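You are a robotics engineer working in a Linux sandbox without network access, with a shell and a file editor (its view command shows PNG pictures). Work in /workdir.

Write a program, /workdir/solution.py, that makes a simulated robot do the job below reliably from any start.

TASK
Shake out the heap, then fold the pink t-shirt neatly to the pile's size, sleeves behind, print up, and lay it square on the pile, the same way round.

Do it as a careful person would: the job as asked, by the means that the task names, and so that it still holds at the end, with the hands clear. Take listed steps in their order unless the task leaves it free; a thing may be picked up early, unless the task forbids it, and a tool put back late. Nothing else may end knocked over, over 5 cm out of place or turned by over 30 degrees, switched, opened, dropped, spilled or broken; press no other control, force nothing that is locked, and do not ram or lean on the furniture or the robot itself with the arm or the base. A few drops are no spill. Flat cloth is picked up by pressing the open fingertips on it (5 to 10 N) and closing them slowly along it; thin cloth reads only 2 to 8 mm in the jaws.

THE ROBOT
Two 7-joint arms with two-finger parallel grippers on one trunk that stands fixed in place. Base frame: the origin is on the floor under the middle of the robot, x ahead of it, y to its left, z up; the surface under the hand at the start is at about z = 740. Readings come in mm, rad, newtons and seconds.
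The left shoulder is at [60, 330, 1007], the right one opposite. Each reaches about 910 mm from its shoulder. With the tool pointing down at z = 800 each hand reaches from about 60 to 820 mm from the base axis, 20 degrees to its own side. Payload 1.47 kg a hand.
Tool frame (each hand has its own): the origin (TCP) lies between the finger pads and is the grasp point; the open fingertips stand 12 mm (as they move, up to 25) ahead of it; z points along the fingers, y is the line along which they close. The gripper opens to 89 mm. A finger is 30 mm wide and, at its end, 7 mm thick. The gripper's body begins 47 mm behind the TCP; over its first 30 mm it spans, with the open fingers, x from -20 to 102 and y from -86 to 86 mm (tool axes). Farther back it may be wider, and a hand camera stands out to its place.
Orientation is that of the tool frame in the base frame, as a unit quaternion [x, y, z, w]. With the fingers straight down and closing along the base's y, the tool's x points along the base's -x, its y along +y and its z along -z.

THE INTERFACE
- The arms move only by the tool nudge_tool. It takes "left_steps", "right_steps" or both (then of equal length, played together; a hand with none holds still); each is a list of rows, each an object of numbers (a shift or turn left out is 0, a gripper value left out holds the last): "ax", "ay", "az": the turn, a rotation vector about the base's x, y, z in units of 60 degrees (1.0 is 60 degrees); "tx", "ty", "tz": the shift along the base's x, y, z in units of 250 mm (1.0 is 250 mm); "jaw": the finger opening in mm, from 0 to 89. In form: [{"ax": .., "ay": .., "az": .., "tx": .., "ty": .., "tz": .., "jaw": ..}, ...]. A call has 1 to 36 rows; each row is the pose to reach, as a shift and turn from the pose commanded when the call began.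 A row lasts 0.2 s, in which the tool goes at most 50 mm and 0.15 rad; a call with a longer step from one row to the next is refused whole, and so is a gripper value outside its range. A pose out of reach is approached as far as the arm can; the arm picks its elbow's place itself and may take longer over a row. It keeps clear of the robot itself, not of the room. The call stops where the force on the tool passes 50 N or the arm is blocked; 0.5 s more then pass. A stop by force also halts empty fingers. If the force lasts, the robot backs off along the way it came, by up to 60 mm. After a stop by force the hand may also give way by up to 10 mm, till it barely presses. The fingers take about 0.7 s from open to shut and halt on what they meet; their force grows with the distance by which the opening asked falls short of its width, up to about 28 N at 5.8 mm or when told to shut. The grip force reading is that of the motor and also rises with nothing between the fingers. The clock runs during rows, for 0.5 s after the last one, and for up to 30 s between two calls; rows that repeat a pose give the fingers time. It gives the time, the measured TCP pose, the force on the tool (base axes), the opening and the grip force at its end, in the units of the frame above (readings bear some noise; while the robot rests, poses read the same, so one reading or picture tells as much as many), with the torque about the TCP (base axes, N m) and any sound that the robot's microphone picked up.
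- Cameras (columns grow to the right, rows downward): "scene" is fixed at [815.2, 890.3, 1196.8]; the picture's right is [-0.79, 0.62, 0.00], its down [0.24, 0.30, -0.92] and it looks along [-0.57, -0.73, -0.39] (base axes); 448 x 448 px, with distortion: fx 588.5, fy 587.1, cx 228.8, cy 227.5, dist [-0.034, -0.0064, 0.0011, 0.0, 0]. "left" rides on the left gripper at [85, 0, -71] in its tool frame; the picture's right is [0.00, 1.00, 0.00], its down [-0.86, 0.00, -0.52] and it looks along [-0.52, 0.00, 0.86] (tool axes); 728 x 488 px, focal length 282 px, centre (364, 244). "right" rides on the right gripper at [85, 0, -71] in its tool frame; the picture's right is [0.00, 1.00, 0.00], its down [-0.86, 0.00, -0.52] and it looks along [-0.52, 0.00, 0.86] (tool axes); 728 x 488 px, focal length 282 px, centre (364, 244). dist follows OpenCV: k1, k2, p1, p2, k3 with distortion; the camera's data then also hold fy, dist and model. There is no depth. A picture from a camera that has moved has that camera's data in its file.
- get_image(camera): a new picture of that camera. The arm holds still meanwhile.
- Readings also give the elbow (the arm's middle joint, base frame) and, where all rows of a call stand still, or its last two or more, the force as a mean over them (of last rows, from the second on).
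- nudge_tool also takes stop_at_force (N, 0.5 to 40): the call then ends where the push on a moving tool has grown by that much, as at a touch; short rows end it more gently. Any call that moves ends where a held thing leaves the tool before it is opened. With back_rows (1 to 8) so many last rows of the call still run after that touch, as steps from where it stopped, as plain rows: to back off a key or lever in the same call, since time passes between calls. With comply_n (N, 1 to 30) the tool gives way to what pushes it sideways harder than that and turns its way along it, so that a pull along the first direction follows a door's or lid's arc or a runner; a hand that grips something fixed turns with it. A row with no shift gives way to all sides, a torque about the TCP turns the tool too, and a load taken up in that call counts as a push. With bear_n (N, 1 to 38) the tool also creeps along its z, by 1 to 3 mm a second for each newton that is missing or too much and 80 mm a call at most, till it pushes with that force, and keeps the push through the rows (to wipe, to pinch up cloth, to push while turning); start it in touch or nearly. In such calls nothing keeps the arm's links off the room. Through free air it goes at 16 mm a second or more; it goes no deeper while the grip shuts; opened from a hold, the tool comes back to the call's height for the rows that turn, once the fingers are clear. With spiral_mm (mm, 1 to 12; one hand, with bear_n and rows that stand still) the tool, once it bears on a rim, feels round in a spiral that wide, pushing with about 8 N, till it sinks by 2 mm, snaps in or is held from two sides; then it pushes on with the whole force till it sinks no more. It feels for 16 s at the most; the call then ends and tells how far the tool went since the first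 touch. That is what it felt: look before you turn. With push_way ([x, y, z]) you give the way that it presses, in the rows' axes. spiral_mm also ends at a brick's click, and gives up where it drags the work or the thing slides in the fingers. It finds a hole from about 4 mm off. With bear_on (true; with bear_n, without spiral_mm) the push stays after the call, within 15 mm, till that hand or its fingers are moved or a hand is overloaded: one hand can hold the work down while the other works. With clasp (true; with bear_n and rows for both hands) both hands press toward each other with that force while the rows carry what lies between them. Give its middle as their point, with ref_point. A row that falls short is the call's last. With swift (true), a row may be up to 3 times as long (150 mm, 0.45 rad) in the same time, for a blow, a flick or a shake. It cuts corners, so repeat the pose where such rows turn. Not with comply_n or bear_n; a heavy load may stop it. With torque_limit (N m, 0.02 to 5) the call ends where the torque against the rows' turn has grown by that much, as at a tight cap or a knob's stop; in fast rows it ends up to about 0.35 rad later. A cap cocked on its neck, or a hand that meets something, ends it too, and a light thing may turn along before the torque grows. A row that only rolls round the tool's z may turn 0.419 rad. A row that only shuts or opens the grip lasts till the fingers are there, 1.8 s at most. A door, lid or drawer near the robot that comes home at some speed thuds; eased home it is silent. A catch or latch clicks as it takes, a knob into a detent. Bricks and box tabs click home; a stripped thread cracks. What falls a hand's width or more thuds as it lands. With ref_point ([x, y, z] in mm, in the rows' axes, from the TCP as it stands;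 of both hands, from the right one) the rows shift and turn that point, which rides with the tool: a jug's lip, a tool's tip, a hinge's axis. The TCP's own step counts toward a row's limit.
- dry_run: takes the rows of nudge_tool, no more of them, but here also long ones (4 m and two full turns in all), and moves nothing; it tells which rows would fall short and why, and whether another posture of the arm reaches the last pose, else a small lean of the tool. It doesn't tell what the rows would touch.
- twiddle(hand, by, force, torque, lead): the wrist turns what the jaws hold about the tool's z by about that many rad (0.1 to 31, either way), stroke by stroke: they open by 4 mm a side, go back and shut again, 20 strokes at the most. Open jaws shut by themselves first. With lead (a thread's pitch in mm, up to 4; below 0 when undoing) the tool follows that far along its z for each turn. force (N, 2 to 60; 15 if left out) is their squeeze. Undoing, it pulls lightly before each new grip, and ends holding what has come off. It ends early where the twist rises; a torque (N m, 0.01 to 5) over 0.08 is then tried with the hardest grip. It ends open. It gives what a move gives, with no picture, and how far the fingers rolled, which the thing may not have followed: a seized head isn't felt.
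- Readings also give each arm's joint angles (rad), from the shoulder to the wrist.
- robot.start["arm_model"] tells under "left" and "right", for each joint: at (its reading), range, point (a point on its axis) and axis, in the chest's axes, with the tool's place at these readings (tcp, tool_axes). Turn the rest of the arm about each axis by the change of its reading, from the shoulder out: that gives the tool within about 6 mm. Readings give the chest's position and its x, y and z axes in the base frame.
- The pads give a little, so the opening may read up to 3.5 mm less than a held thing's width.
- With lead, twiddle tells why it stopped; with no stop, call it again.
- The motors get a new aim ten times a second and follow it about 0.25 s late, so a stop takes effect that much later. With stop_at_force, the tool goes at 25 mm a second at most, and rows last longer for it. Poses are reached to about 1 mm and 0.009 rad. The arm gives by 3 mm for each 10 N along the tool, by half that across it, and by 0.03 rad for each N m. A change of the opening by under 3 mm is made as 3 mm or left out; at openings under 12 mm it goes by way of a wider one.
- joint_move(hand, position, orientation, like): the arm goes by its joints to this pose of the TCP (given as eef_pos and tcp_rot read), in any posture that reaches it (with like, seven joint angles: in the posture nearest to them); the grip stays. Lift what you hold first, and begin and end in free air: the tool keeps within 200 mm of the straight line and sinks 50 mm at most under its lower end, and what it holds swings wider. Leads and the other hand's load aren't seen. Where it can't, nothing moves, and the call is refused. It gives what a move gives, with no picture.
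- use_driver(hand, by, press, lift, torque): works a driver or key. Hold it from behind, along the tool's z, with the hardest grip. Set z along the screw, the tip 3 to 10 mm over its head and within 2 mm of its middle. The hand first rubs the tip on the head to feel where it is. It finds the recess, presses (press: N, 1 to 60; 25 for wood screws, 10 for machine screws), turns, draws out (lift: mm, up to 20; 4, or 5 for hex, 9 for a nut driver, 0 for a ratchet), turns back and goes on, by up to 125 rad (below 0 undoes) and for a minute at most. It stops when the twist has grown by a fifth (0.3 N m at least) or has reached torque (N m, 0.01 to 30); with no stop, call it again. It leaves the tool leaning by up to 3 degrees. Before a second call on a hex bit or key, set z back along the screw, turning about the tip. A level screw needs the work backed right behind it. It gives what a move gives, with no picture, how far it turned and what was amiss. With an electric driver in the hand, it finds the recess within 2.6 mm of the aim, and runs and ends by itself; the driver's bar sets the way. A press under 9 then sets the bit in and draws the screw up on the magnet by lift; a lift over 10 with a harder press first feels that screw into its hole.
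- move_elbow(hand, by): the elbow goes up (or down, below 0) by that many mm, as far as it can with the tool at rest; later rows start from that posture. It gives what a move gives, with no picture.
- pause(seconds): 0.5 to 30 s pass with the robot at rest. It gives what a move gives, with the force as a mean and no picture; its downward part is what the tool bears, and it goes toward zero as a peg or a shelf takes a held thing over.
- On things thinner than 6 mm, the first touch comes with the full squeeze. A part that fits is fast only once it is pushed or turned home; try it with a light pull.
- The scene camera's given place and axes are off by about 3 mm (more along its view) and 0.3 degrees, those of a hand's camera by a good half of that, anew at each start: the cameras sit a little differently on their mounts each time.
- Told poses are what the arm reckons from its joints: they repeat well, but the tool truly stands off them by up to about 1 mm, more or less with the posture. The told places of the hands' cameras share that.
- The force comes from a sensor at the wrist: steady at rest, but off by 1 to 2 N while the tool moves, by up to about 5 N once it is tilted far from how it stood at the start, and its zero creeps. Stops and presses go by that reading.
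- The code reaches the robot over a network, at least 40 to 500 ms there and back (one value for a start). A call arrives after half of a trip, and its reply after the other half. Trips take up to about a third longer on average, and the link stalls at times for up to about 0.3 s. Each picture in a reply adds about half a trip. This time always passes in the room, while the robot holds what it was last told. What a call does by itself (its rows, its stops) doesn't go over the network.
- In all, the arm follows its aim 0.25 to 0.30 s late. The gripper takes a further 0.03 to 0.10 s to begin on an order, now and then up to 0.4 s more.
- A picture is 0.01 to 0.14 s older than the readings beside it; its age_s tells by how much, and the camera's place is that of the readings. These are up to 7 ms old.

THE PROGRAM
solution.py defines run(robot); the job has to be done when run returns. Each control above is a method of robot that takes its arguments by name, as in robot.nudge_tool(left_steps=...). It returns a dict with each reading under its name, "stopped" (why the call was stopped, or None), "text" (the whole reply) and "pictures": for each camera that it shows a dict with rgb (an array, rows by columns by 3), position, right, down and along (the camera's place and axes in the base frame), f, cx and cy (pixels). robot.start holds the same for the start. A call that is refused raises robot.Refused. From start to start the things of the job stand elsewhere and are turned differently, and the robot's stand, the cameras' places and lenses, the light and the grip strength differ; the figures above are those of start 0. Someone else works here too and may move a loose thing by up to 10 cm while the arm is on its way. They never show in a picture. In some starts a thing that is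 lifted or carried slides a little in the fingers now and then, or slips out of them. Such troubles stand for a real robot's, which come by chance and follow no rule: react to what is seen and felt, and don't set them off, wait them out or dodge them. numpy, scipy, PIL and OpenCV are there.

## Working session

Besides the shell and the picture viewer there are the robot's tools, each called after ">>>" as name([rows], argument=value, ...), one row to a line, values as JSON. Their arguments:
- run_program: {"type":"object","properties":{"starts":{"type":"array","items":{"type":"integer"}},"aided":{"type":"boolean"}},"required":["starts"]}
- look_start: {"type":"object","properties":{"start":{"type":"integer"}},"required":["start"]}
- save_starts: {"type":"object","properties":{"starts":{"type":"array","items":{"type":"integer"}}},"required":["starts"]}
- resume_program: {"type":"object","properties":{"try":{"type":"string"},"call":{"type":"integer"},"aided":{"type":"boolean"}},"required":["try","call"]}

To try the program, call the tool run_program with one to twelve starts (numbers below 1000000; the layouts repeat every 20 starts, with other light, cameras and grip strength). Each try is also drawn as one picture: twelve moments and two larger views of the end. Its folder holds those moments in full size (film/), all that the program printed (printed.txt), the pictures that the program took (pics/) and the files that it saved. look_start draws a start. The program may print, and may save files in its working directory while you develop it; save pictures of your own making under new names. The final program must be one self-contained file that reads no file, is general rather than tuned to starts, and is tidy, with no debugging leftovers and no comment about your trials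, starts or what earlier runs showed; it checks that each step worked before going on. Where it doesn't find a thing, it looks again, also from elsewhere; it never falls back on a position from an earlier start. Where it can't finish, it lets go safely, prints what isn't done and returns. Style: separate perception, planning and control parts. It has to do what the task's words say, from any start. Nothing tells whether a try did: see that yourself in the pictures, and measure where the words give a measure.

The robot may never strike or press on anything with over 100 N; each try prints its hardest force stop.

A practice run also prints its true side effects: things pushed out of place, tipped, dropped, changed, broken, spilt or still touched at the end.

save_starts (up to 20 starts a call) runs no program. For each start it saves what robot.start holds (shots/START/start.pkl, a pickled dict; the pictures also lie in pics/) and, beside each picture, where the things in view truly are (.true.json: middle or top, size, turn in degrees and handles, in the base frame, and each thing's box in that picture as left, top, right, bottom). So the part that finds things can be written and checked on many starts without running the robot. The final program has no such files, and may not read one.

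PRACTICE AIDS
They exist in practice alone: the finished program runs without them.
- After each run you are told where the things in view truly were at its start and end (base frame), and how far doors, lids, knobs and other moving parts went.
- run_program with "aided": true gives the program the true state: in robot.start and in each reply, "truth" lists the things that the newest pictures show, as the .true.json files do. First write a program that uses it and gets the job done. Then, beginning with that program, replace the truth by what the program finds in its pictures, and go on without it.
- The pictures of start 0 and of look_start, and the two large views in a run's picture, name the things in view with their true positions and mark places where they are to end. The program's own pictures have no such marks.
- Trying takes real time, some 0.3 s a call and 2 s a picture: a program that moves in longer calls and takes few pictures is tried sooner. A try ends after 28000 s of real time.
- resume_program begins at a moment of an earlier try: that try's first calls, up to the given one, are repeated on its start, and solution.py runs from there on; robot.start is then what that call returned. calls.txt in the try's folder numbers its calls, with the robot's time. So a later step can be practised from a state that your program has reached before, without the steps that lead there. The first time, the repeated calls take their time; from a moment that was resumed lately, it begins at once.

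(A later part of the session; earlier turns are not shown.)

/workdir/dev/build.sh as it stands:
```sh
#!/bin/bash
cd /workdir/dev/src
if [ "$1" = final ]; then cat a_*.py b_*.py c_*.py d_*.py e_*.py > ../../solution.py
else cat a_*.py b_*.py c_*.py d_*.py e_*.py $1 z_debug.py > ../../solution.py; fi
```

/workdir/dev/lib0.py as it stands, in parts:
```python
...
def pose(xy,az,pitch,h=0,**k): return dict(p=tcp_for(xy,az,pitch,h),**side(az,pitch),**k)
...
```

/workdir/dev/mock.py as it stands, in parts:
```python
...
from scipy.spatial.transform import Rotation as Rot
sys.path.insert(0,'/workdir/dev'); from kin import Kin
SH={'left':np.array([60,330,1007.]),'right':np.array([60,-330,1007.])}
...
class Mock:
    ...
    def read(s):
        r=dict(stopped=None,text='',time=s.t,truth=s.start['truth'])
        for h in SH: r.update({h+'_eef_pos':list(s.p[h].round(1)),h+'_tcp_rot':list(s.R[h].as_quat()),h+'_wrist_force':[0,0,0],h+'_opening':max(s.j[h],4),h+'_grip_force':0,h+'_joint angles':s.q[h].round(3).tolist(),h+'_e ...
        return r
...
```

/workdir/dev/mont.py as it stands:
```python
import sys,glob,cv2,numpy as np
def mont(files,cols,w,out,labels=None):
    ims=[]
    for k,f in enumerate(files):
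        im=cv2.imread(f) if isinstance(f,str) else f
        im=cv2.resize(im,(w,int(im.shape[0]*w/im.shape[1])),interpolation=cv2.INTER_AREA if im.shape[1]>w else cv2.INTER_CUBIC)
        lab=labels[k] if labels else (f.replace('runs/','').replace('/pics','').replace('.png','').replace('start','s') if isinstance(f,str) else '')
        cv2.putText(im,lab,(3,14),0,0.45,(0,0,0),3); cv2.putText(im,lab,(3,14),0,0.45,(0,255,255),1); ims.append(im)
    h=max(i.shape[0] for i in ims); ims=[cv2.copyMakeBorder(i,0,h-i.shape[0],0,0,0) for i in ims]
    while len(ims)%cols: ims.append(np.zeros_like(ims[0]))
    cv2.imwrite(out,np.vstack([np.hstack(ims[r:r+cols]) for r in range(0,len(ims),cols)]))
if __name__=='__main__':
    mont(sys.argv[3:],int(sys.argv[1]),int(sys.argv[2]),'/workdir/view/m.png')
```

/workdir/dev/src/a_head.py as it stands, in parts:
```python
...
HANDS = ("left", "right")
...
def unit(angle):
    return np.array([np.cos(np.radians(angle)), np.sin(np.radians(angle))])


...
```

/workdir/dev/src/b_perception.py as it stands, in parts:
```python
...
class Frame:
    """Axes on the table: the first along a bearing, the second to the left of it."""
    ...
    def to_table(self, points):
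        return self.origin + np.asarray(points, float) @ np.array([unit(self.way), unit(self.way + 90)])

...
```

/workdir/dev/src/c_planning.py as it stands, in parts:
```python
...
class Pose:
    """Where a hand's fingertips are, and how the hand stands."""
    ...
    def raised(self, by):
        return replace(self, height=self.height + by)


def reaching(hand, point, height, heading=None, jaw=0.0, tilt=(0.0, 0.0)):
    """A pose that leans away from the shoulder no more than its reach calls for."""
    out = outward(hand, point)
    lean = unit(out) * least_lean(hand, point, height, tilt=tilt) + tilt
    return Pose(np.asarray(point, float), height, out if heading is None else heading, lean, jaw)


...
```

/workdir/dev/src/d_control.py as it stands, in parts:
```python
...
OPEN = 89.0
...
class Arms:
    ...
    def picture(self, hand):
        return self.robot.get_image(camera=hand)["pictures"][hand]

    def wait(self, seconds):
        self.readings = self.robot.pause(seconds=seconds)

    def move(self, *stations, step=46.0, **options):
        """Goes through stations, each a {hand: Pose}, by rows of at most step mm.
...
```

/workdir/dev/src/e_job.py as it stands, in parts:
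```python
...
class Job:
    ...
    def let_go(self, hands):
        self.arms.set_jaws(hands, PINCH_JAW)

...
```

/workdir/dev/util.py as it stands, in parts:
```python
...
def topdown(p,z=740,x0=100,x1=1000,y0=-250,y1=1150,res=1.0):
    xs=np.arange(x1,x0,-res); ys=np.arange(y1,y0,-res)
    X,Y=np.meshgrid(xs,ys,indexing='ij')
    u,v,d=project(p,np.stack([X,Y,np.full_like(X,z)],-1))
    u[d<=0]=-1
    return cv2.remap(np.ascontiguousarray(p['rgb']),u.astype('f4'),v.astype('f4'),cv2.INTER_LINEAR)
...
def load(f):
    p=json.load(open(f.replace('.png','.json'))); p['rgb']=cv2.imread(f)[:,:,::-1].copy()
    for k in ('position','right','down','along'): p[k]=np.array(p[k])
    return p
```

View /workdir/view/m.png

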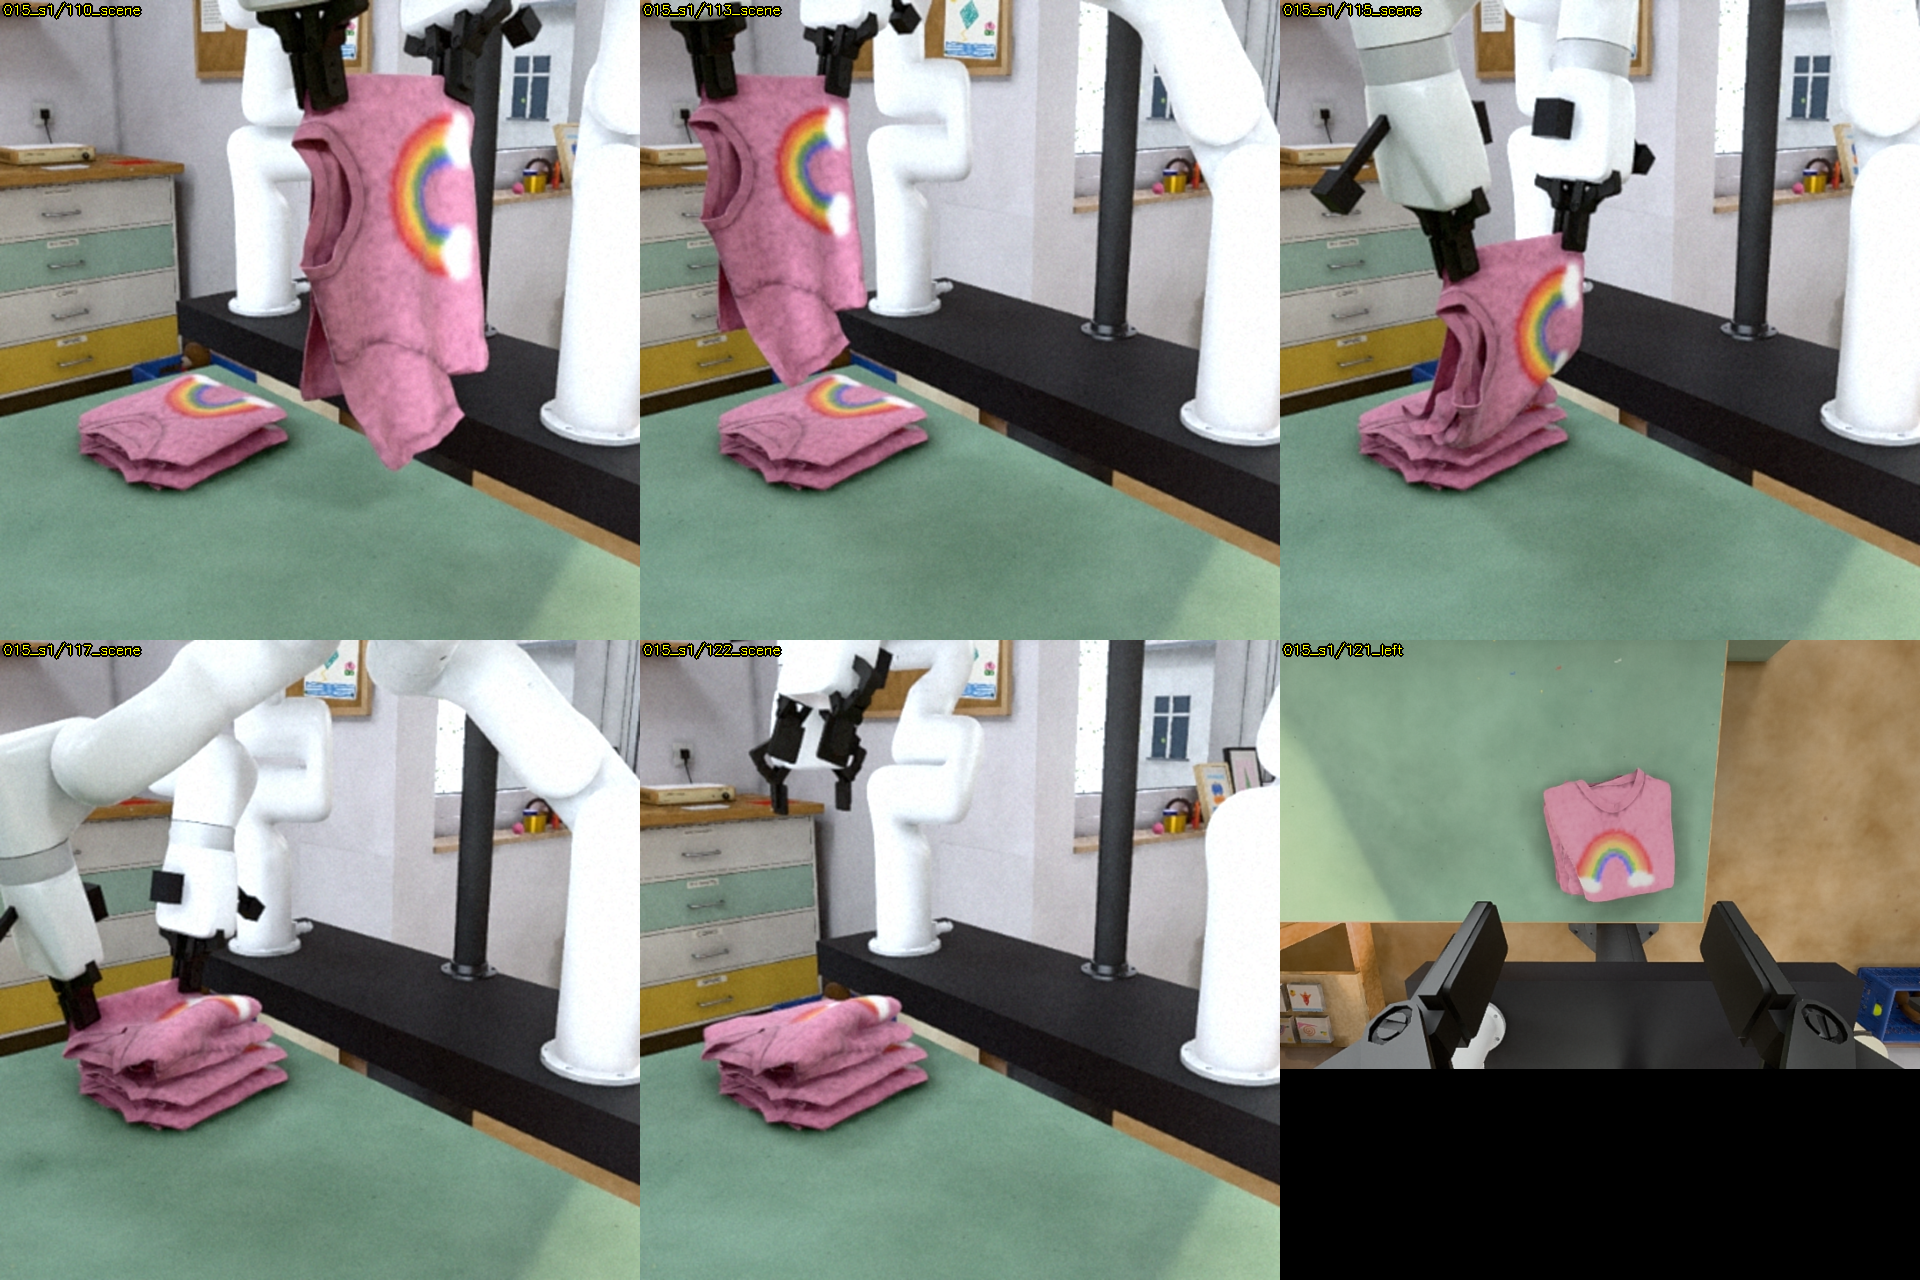

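```bash
cd /workdir; cat > dev/pile.py <<'EOF'
import sys; sys.path.insert(0,'/workdir/dev')
from util import *
from mont import mont
import numpy as np, cv2
# usage: pile.py cols w  file:z:cx:cy:way ...
cols=int(sys.argv[1]); w=int(sys.argv[2]); ims=[]; names=[]
for a in sys.argv[3:]:
    f,z,cx,cy,way=a.split(':'); z,cx,cy,way=map(float,(z,cx,cy,way))
    kw=dict(x0=cx-160,x1=cx+160,y0=cy-160,y1=cy+160,res=320/w)
    im=topdown(load(f),z,**kw)[:,:,::-1].copy()
    c,s=np.cos(np.radians(way)),np.sin(np.radians(way))
    for (L,W,col) in ((99.5,90,(0,255,255)),(124.5,115,(255,0,0))):
        P=np.array([[u*c-v*s,u*s+v*c] for u,v in ((L,W),(L,-W),(-L,-W),(-L,W))])
        cv2.polylines(im,[np.int32(np.c_[(160-P[:,1]),(160-P[:,0])]/kw['res'])],True,col,1)
    ims.append(im); names.append(f.replace('runs/','').replace('/pics','').replace('start','s'))
mont(ims,cols,w,'/workdir/view/m.png',names)
EOF
python3 dev/pile.py 2 700 runs/015_start1/pics/121_left.png:805:455:70:9 runs/013_start1/pics/102_left.png:778:455:70:9
```

```text
(no output)
```

View /workdir/view/m.png

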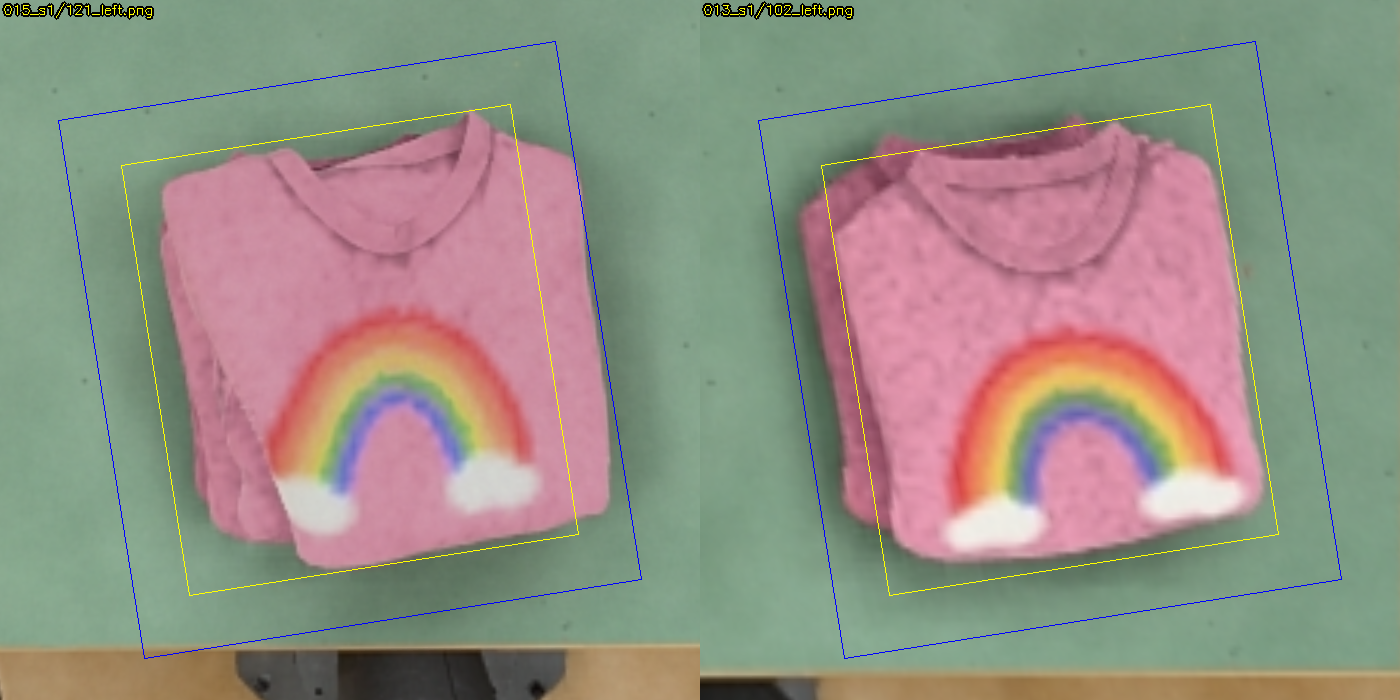

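View /workdir/runs/015_start1/film.png

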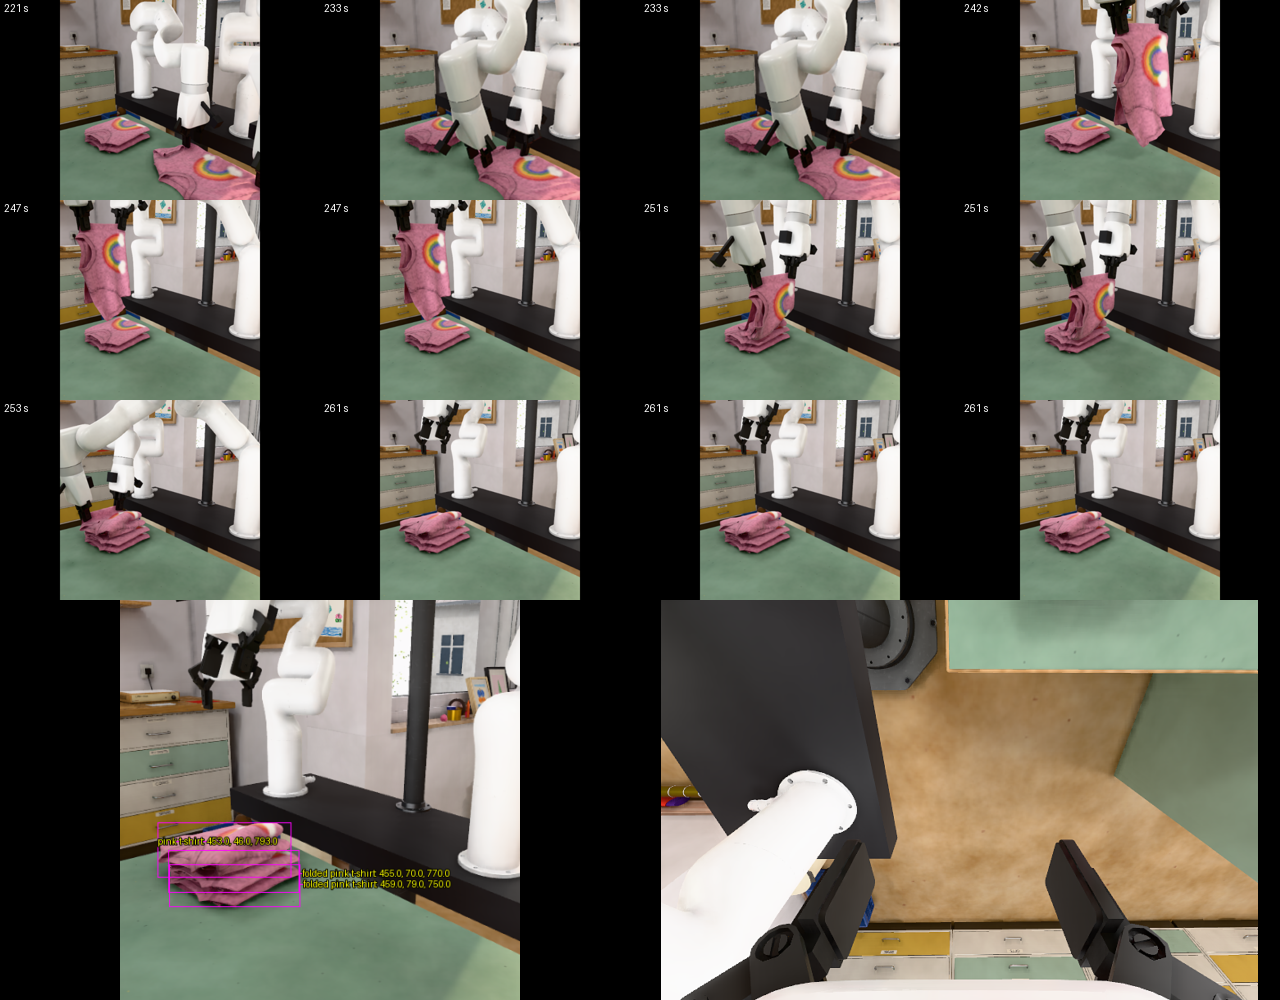

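```bash
cd /workdir; python3 - <<'EOF'
import cv2, numpy as np
ims=[]
for f in ('115','117','122'):
    im=cv2.imread(f'runs/015_start1/pics/{f}_scene.png')[190:370,20:230]
    ims.append(cv2.resize(im,None,fx=3,fy=3,interpolation=cv2.INTER_CUBIC))
cv2.imwrite('view/m.png',np.hstack(ims))
EOF
```

```text
(no output)
```

View /workdir/view/m.png

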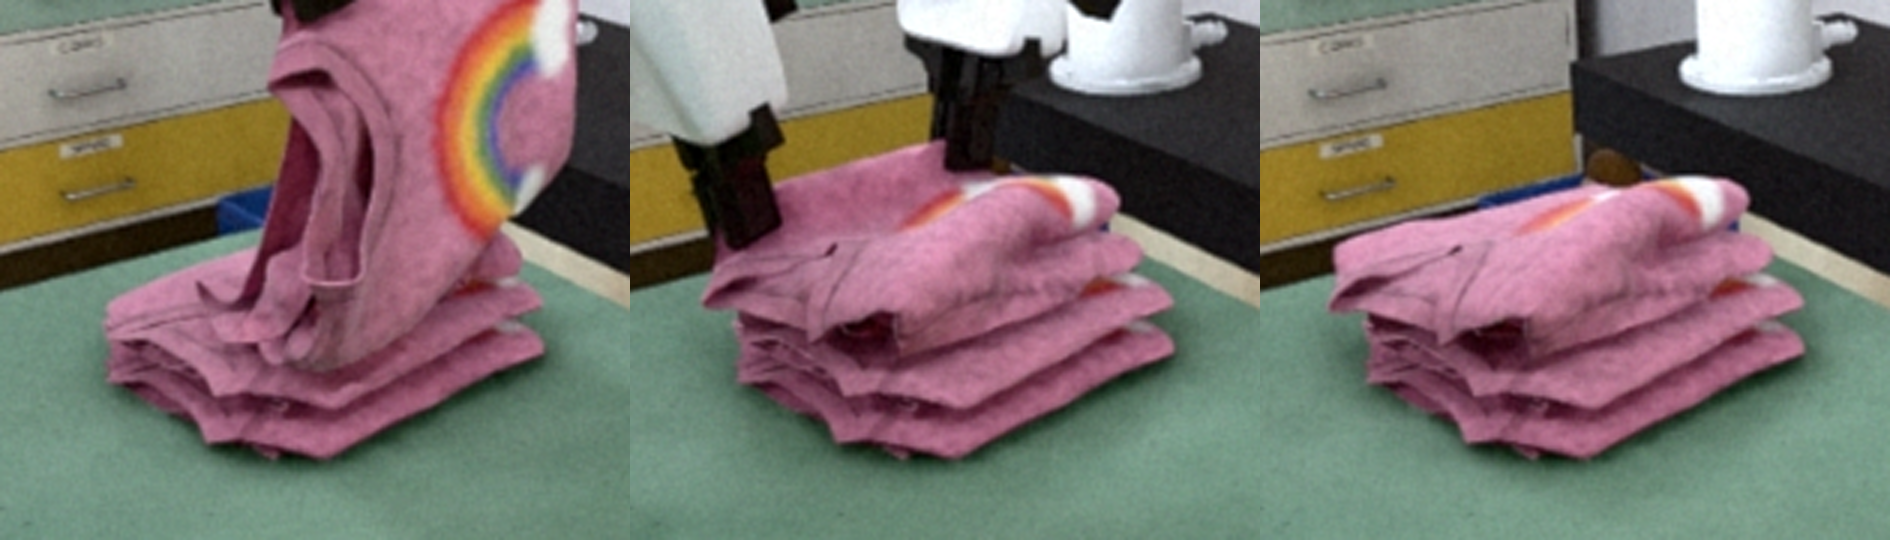

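```bash
cd /workdir; cat > dev/src/x2.py <<'EOF'

G = Frame(np.array([455.0, 70.0]), 9.0)
def at(v, h, dv=0.0, dh=0.0):
    return {"right": reaching("right", G.to_table([-79, v + dv]), 41 + h + dh, G.way + 180, 0.0, unit(G.way) * 12),
            "left": reaching("left", G.to_table([61, v]), 41 + h, G.way, 0.0, unit(G.way) * -12)}
def inspect(arms):
    arms.move({h: arms.pose[h].raised(80) for h in HANDS})
    arms.move({"right": reaching("right", [300.0, -200.0], 250.0, 90.0, OPEN)}, {"left": Pose(np.array([460.0, 70.0]), 330.0, 0.0, np.array([20.0, 0.0]), OPEN)})
    arms.picture("left")
    arms.picture("scene")
def start(robot):
    job = Job(robot)
    for h in HANDS: job.arms.pose[h].jaw = 0.0
    return job, job.arms
EOF
cat > dev/src/x1.py <<'EOF'

def run(robot):
    job, arms = start(robot)
    arms.move(at(-30, 322), at(-30, 322), at(112, 175), at(112, 175), step=25.0)
    arms.picture("scene")
    arms.move(at(60, 172), at(20, 155), at(-15, 125), step=25.0)
    arms.picture("scene")
    arms.move(at(-45, 82), at(-62, 45), at(-70, 22), step=25.0)
    job.let_go(HANDS)
    inspect(arms)
    p = reaching("left", G.to_table([-72, 62]), 110.0, G.way + 90, 30.0)
    arms.move({"left": p})
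    arms.move({"left": p.raised(-75)}, stop_at_force=8.0)
    arms.wait(1.0)
    inspect(arms)
EOF
cat dev/src/x0.py dev/src/x2.py dev/src/x1.py > dev/src/xx.py; dev/build.sh xx.py; sed -n 78,82p runs/015_start1/calls.txt
cat > dev/fin.sh <<'EOF'
#!/bin/bash
cd /workdir; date; R=$(ls -d runs/$1*); cut -c1-260 $R/log.txt | sed 's/q\[[^]]*\]//g' | grep -E "PIC|STOP|TEXT|Error|Setback|^[^#]" | cut -c1-200
python3 dev/pile.py 4 480 $(for f in $R/pics/*left.png; do echo $f:803:455:70:9; done); cp view/m.png view/a.png
python3 - <<PY
import cv2, numpy as np, glob
ims=[cv2.resize(cv2.imread(f)[170:370,20:230],(480,457),interpolation=cv2.INTER_CUBIC) for f in sorted(glob.glob('$R/pics/*scene.png'))][-4:]
a=cv2.imread('view/a.png'); b=np.hstack(ims); W=max(a.shape[1],b.shape[1])
pad=lambda x:np.pad(x,((0,0),(0,W-x.shape[1]),(0,0)))
cv2.imwrite('view/m.png',np.vstack([pad(a),pad(b)]))
PY
EOF
chmod +x dev/fin.sh
```

```text
78 241.7 s nudge_tool
79 241.8 s get_image
80 245.3 s nudge_tool
81 246.9 s pause
82 247.0 s get_image
```

>>> resume_program(try="015_start1", call=80, aided=true)

```text
start 1: the program ran to its end; ended at 276 s after 17 calls; force stops 0; side effects: none; picture: runs/016_start1/film.png
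truly, at the start (base frame, mm): pink t-shirt middle [517.0, 373.0, 765.0], its own corners (two of the hem, then the upper outer ends) [[538.0, 396.0, 741.0], [536.0, 476.0, 741.0], [567.0, 437.0, 745.0], [488.0, 319.0, 748.0]], the middle of its top edge [615.0, 417.0, 742.0], 25% lying open; folded pink t-shirt middle [455.0, 70.0, 770.0], turned -81.0 degrees; folded pink t-shirt middle [459.0, 79.0, 750.0], turned -84.0 degrees
truly, at the end (base frame, mm): pink t-shirt middle [449.0, 66.0, 796.0], its own corners (two of the hem, then the upper outer ends) [[513.0, 99.0, 782.0], [523.0, 1.0, 787.0], [464.0, 6.0, 782.0], [479.0, 88.0, 781.0]], the middle of its top edge [541.0, 83.0, 782.0], 30% lying open; folded pink t-shirt middle [455.0, 70.0, 770.0], turned -81.0 degrees; folded pink t-shirt middle [459.0, 79.0, 750.0], turned -84.0 degrees
```

```bash
/workdir/dev/fin.sh 016
```

```text
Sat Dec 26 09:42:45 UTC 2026
#2 t=249.1 r=3  PIC1 scene {'own_corners': [[513.0, 98.0, 782.0], [492.0, 186.0, 947.0], [443.0, 146.0, 860.0], [479.0, 88.0, 782.0]], 'neck': [517.0, 218.0, 889.0], 'lies_open': 0.17, 'top_z': 976.0}
#4 t=252.1 r=2  PIC2 scene {'own_corners': [[513.0, 98.0, 782.0], [512.0, 62.0, 897.0], [461.0, 24.0, 810.0], [479.0, 88.0, 782.0]], 'neck': [540.0, 93.0, 842.0], 'lies_open': 0.22, 'top_z': 926.0}
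#9 t=261.9 r=2 inspect PIC3 left {'own_corners': [[514.0, 97.0, 782.0], [523.0, 0.0, 788.0], [464.0, 6.0, 782.0], [479.0, 88.0, 781.0]], 'neck': [545.0, 78.0, 783.0], 'lies_open': 0.3, 'top_z': 837.0}
#10 t=261.9 r=1 inspect PIC4 scene {'own_corners': [[514.0, 97.0, 782.0], [523.0, 0.0, 788.0], [464.0, 6.0, 782.0], [479.0, 88.0, 781.0]], 'neck': [545.0, 78.0, 783.0], 'lies_open': 0.3, 'top_z': 837.
#16 t=276.0 r=2 inspect PIC5 left {'own_corners': [[513.0, 99.0, 782.0], [523.0, 1.0, 787.0], [464.0, 6.0, 782.0], [479.0, 88.0, 781.0]], 'neck': [541.0, 83.0, 782.0], 'lies_open': 0.3, 'top_z': 829.0
#17 t=276.0 r=1 inspect PIC6 scene {'own_corners': [[513.0, 99.0, 782.0], [523.0, 1.0, 787.0], [464.0, 6.0, 782.0], [479.0, 88.0, 781.0]], 'neck': [541.0, 83.0, 782.0], 'lies_open': 0.3, 'top_z': 829.
```

View /workdir/view/m.png

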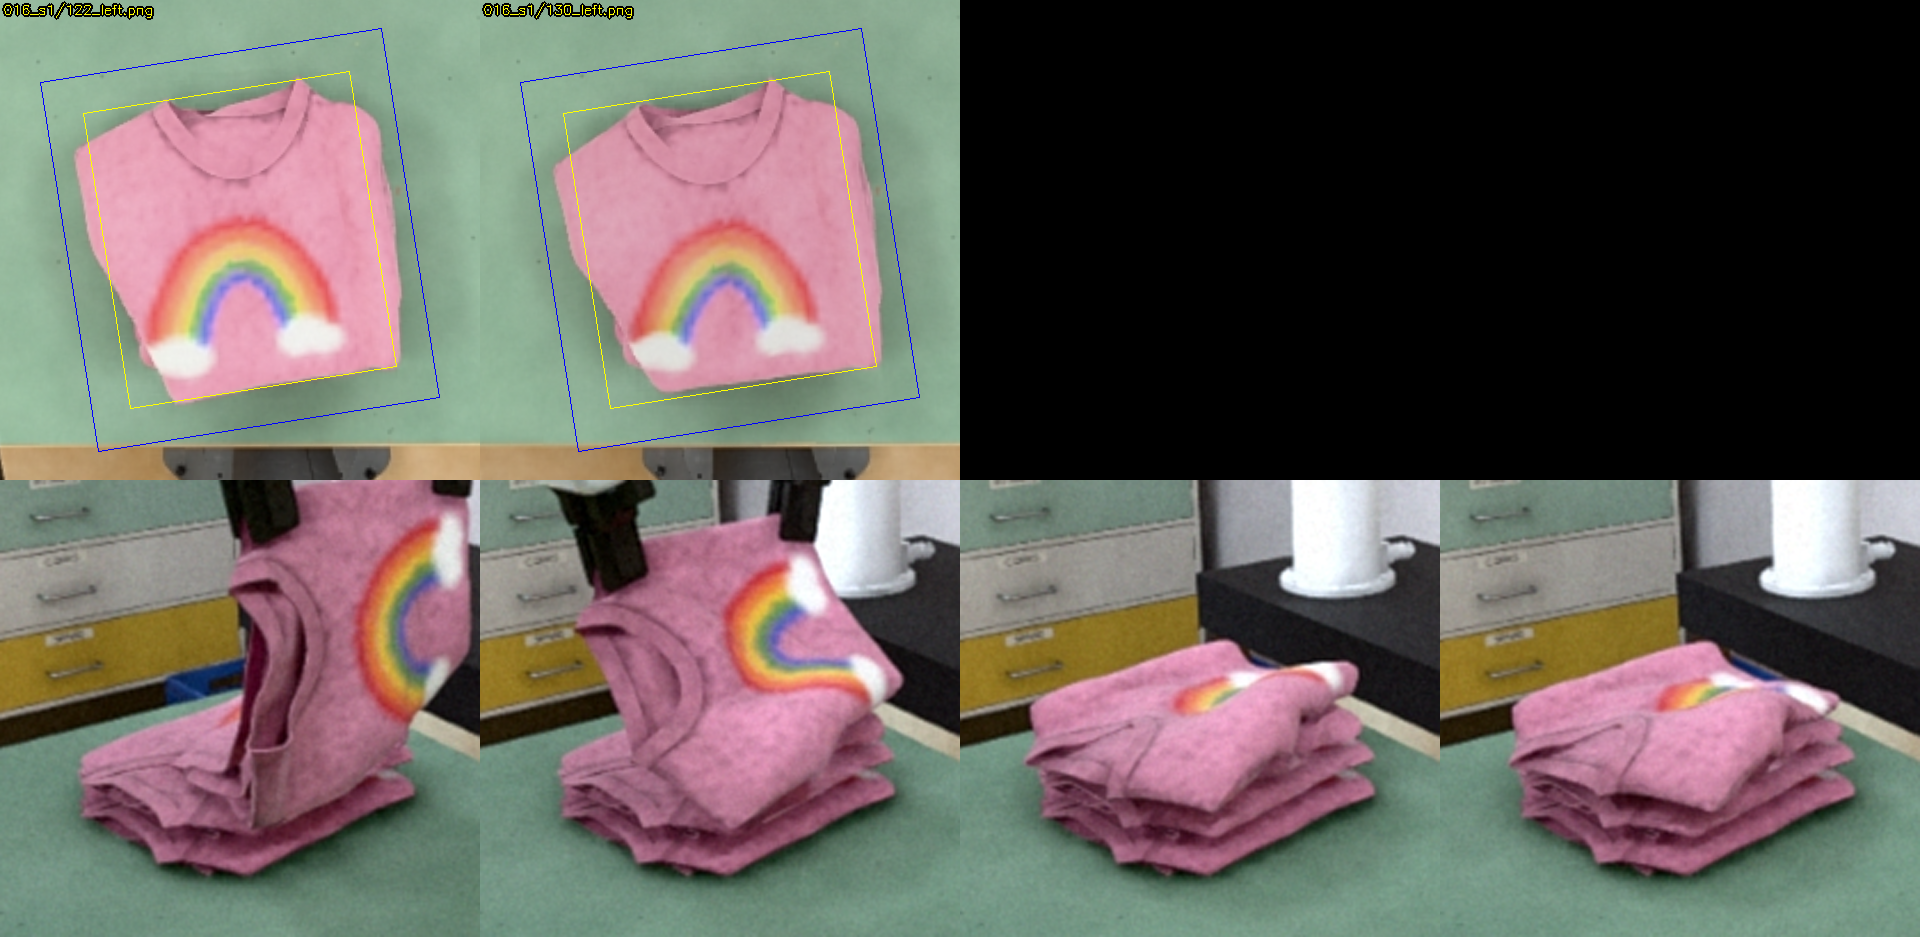

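```bash
cd /workdir; cat > dev/stereo.py <<'EOF'
import sys; sys.path.insert(0,'/workdir/dev')
from util import *
import numpy as np, cv2
def heights(fs,cx,cy,half=140,res=1.5):
    kw=dict(x0=cx-half,x1=cx+half,y0=cy-half,y1=cy+half,res=res)
    ps=[load(f) for f in fs]; zs=np.arange(738,850,2.0); C=[]; I=[]
    for z in zs:
        ims=[topdown(p,z,**kw).astype(np.float32) for p in ps]; I.append(ims[0])
        hp=[cv2.GaussianBlur(np.log(i+5),(0,0),0.7)-cv2.GaussianBlur(np.log(i+5),(0,0),4) for i in ims]
        c=sum(np.minimum(np.abs(hp[0]-h).sum(-1),0.15) for h in hp[1:])
        C.append(cv2.GaussianBlur(c,(0,0),4))
    k=np.argmin(C,0); H=cv2.medianBlur(zs[k].astype(np.float32),5)
    k=np.clip(((H-738)/2).astype(int),0,len(zs)-1)
    return H,np.take_along_axis(np.array(I),k[None,...,None],0)[0],kw
def show(fs,cx,cy,way,w=480):
    H,I,kw=heights(fs,cx,cy)
    col=cv2.applyColorMap(np.uint8(np.clip((H-781)/60,0,1)*255),cv2.COLORMAP_JET)
    out=[]
    for im in (np.uint8(I)[:,:,::-1],col):
        im=cv2.resize(im,(w,w),interpolation=cv2.INTER_CUBIC); s=w/280
        c,sn=np.cos(np.radians(way)),np.sin(np.radians(way))
        P=np.array([[u*c-v*sn,u*sn+v*c] for u,v in ((99.5,90),(99.5,-90),(-99.5,-90),(-99.5,90))])
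        cv2.polylines(im,[np.int32(np.c_[140-P[:,1],140-P[:,0]]*s)],True,(0,255,255),1); out.append(im)
    for u in range(-80,81,32):
        for v in range(-72,73,24):
            x,y=u*c-v*sn,u*sn+v*c
            cv2.putText(out[1],str(int(H[int((140-x)/1.5),int((140-y)/1.5)]-781)),(int((140-y)*s)-9,int((140-x)*s)+5),0,0.45,(255,255,255),1,cv2.LINE_AA)
    return np.hstack(out)
EOF
cat > dev/fin.sh <<'EOF'
#!/bin/bash
cd /workdir; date; R=$(ls -d runs/$1*); cut -c1-260 $R/log.txt | sed 's/q\[[^]]*\]//g' | grep -E "PIC.* right|STOP|TEXT|Error|Setback|^[^#]" | cut -c1-200
python3 - <<PY
import sys; sys.path.insert(0,'dev')
import cv2, numpy as np, glob
from stereo import show
L=sorted(glob.glob('$R/pics/*left.png')); R=sorted(glob.glob('$R/pics/*right.png'))
rows=[np.hstack([show(L[3*k:3*k+3],455,70,9),cv2.resize(cv2.imread(R[k])[60:340,170:560],(668,480),interpolation=cv2.INTER_CUBIC)]) for k in range(len(R))]
cv2.imwrite('view/m.png',np.vstack(rows))
PY
EOF
python3 - <<'EOF'
p='/workdir/dev/src/x2.py'; t=open(p).read()
a=t.index('def inspect'); b=t.index('def start')
t=t[:a]+'''def inspect(arms):
    arms.move({h: arms.pose[h].raised(80) for h in HANDS})
    arms.move({"right": reaching("right", [300.0, -200.0], 250.0, 180.0, OPEN)}, {"left": Pose(np.array([430.0, 70.0]), 260.0, 0.0, np.array([22.0, 0.0]), OPEN)})
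    arms.picture("left")
    for d in (50, -100):
        arms.move({"left": replace(arms.pose["left"], point=arms.pose["left"].point + [0, d])})
        arms.picture("left")
    arms.move({"left": reaching("left", [450.0, 350.0], 300.0, 0.0, OPEN)}, {"right": Pose(np.array([315.0, 50.0]), 35.0, 189.0, unit(9) * 20, OPEN).raised(120)}, {"right": Pose(np.array([315.0, 50.0]), 35.0, 189.0, unit(9) * 20, OPEN)})
    arms.picture("right")
    arms.move({"right": arms.pose["right"].raised(120)}, {"right": reaching("right", [300.0, -200.0], 250.0, 180.0, OPEN)})
'''+t[b:]
open(p,'w').write(t)
EOF
cat > dev/src/x1.py <<'EOF'

def run(robot):
    job, arms = start(robot)
    arms.move(at(-50, 322), at(-50, 322), at(30, 255), at(190, 120), at(190, 120), step=25.0)
    arms.move(at(130, 130), at(60, 128), at(20, 108), at(-45, 45), at(-68, 20), step=25.0)
    job.let_go(HANDS)
    inspect(arms)
EOF
cat dev/src/x0.py dev/src/x2.py dev/src/x1.py > dev/src/xx.py; dev/build.sh xx.py
```

```text
(no output)
```

>>> resume_program(try="015_start1", call=80, aided=true)

```text
start 1: the program ran to its end; ended at 269 s after 13 calls; force stops 0; side effects: none; picture: runs/017_start1/film.png
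truly, at the start (base frame, mm): pink t-shirt middle [517.0, 373.0, 765.0], its own corners (two of the hem, then the upper outer ends) [[538.0, 396.0, 741.0], [536.0, 476.0, 741.0], [567.0, 437.0, 745.0], [488.0, 319.0, 748.0]], the middle of its top edge [615.0, 417.0, 742.0], 25% lying open; folded pink t-shirt middle [455.0, 70.0, 770.0], turned -81.0 degrees; folded pink t-shirt middle [459.0, 79.0, 750.0], turned -84.0 degrees
truly, at the end (base frame, mm): pink t-shirt middle [447.0, 79.0, 792.0], its own corners (two of the hem, then the upper outer ends) [[512.0, 129.0, 782.0], [522.0, 4.0, 787.0], [457.0, 48.0, 782.0], [480.0, 89.0, 782.0]], the middle of its top edge [547.0, 81.0, 785.0], 34% lying open; folded pink t-shirt middle [455.0, 70.0, 770.0], turned -81.0 degrees; folded pink t-shirt middle [459.0, 79.0, 750.0], turned -84.0 degrees
```

```bash
/workdir/dev/fin.sh 017
```

```text
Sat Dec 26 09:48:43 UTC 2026
#12 t=266.6 r=2 inspect PIC4 right {'own_corners': [[512.0, 129.0, 782.0], [522.0, 4.0, 787.0], [457.0, 48.0, 782.0], [480.0, 89.0, 782.0]], 'neck': [547.0, 81.0, 785.0], 'lies_open': 0.34, 'top_z': 8
```

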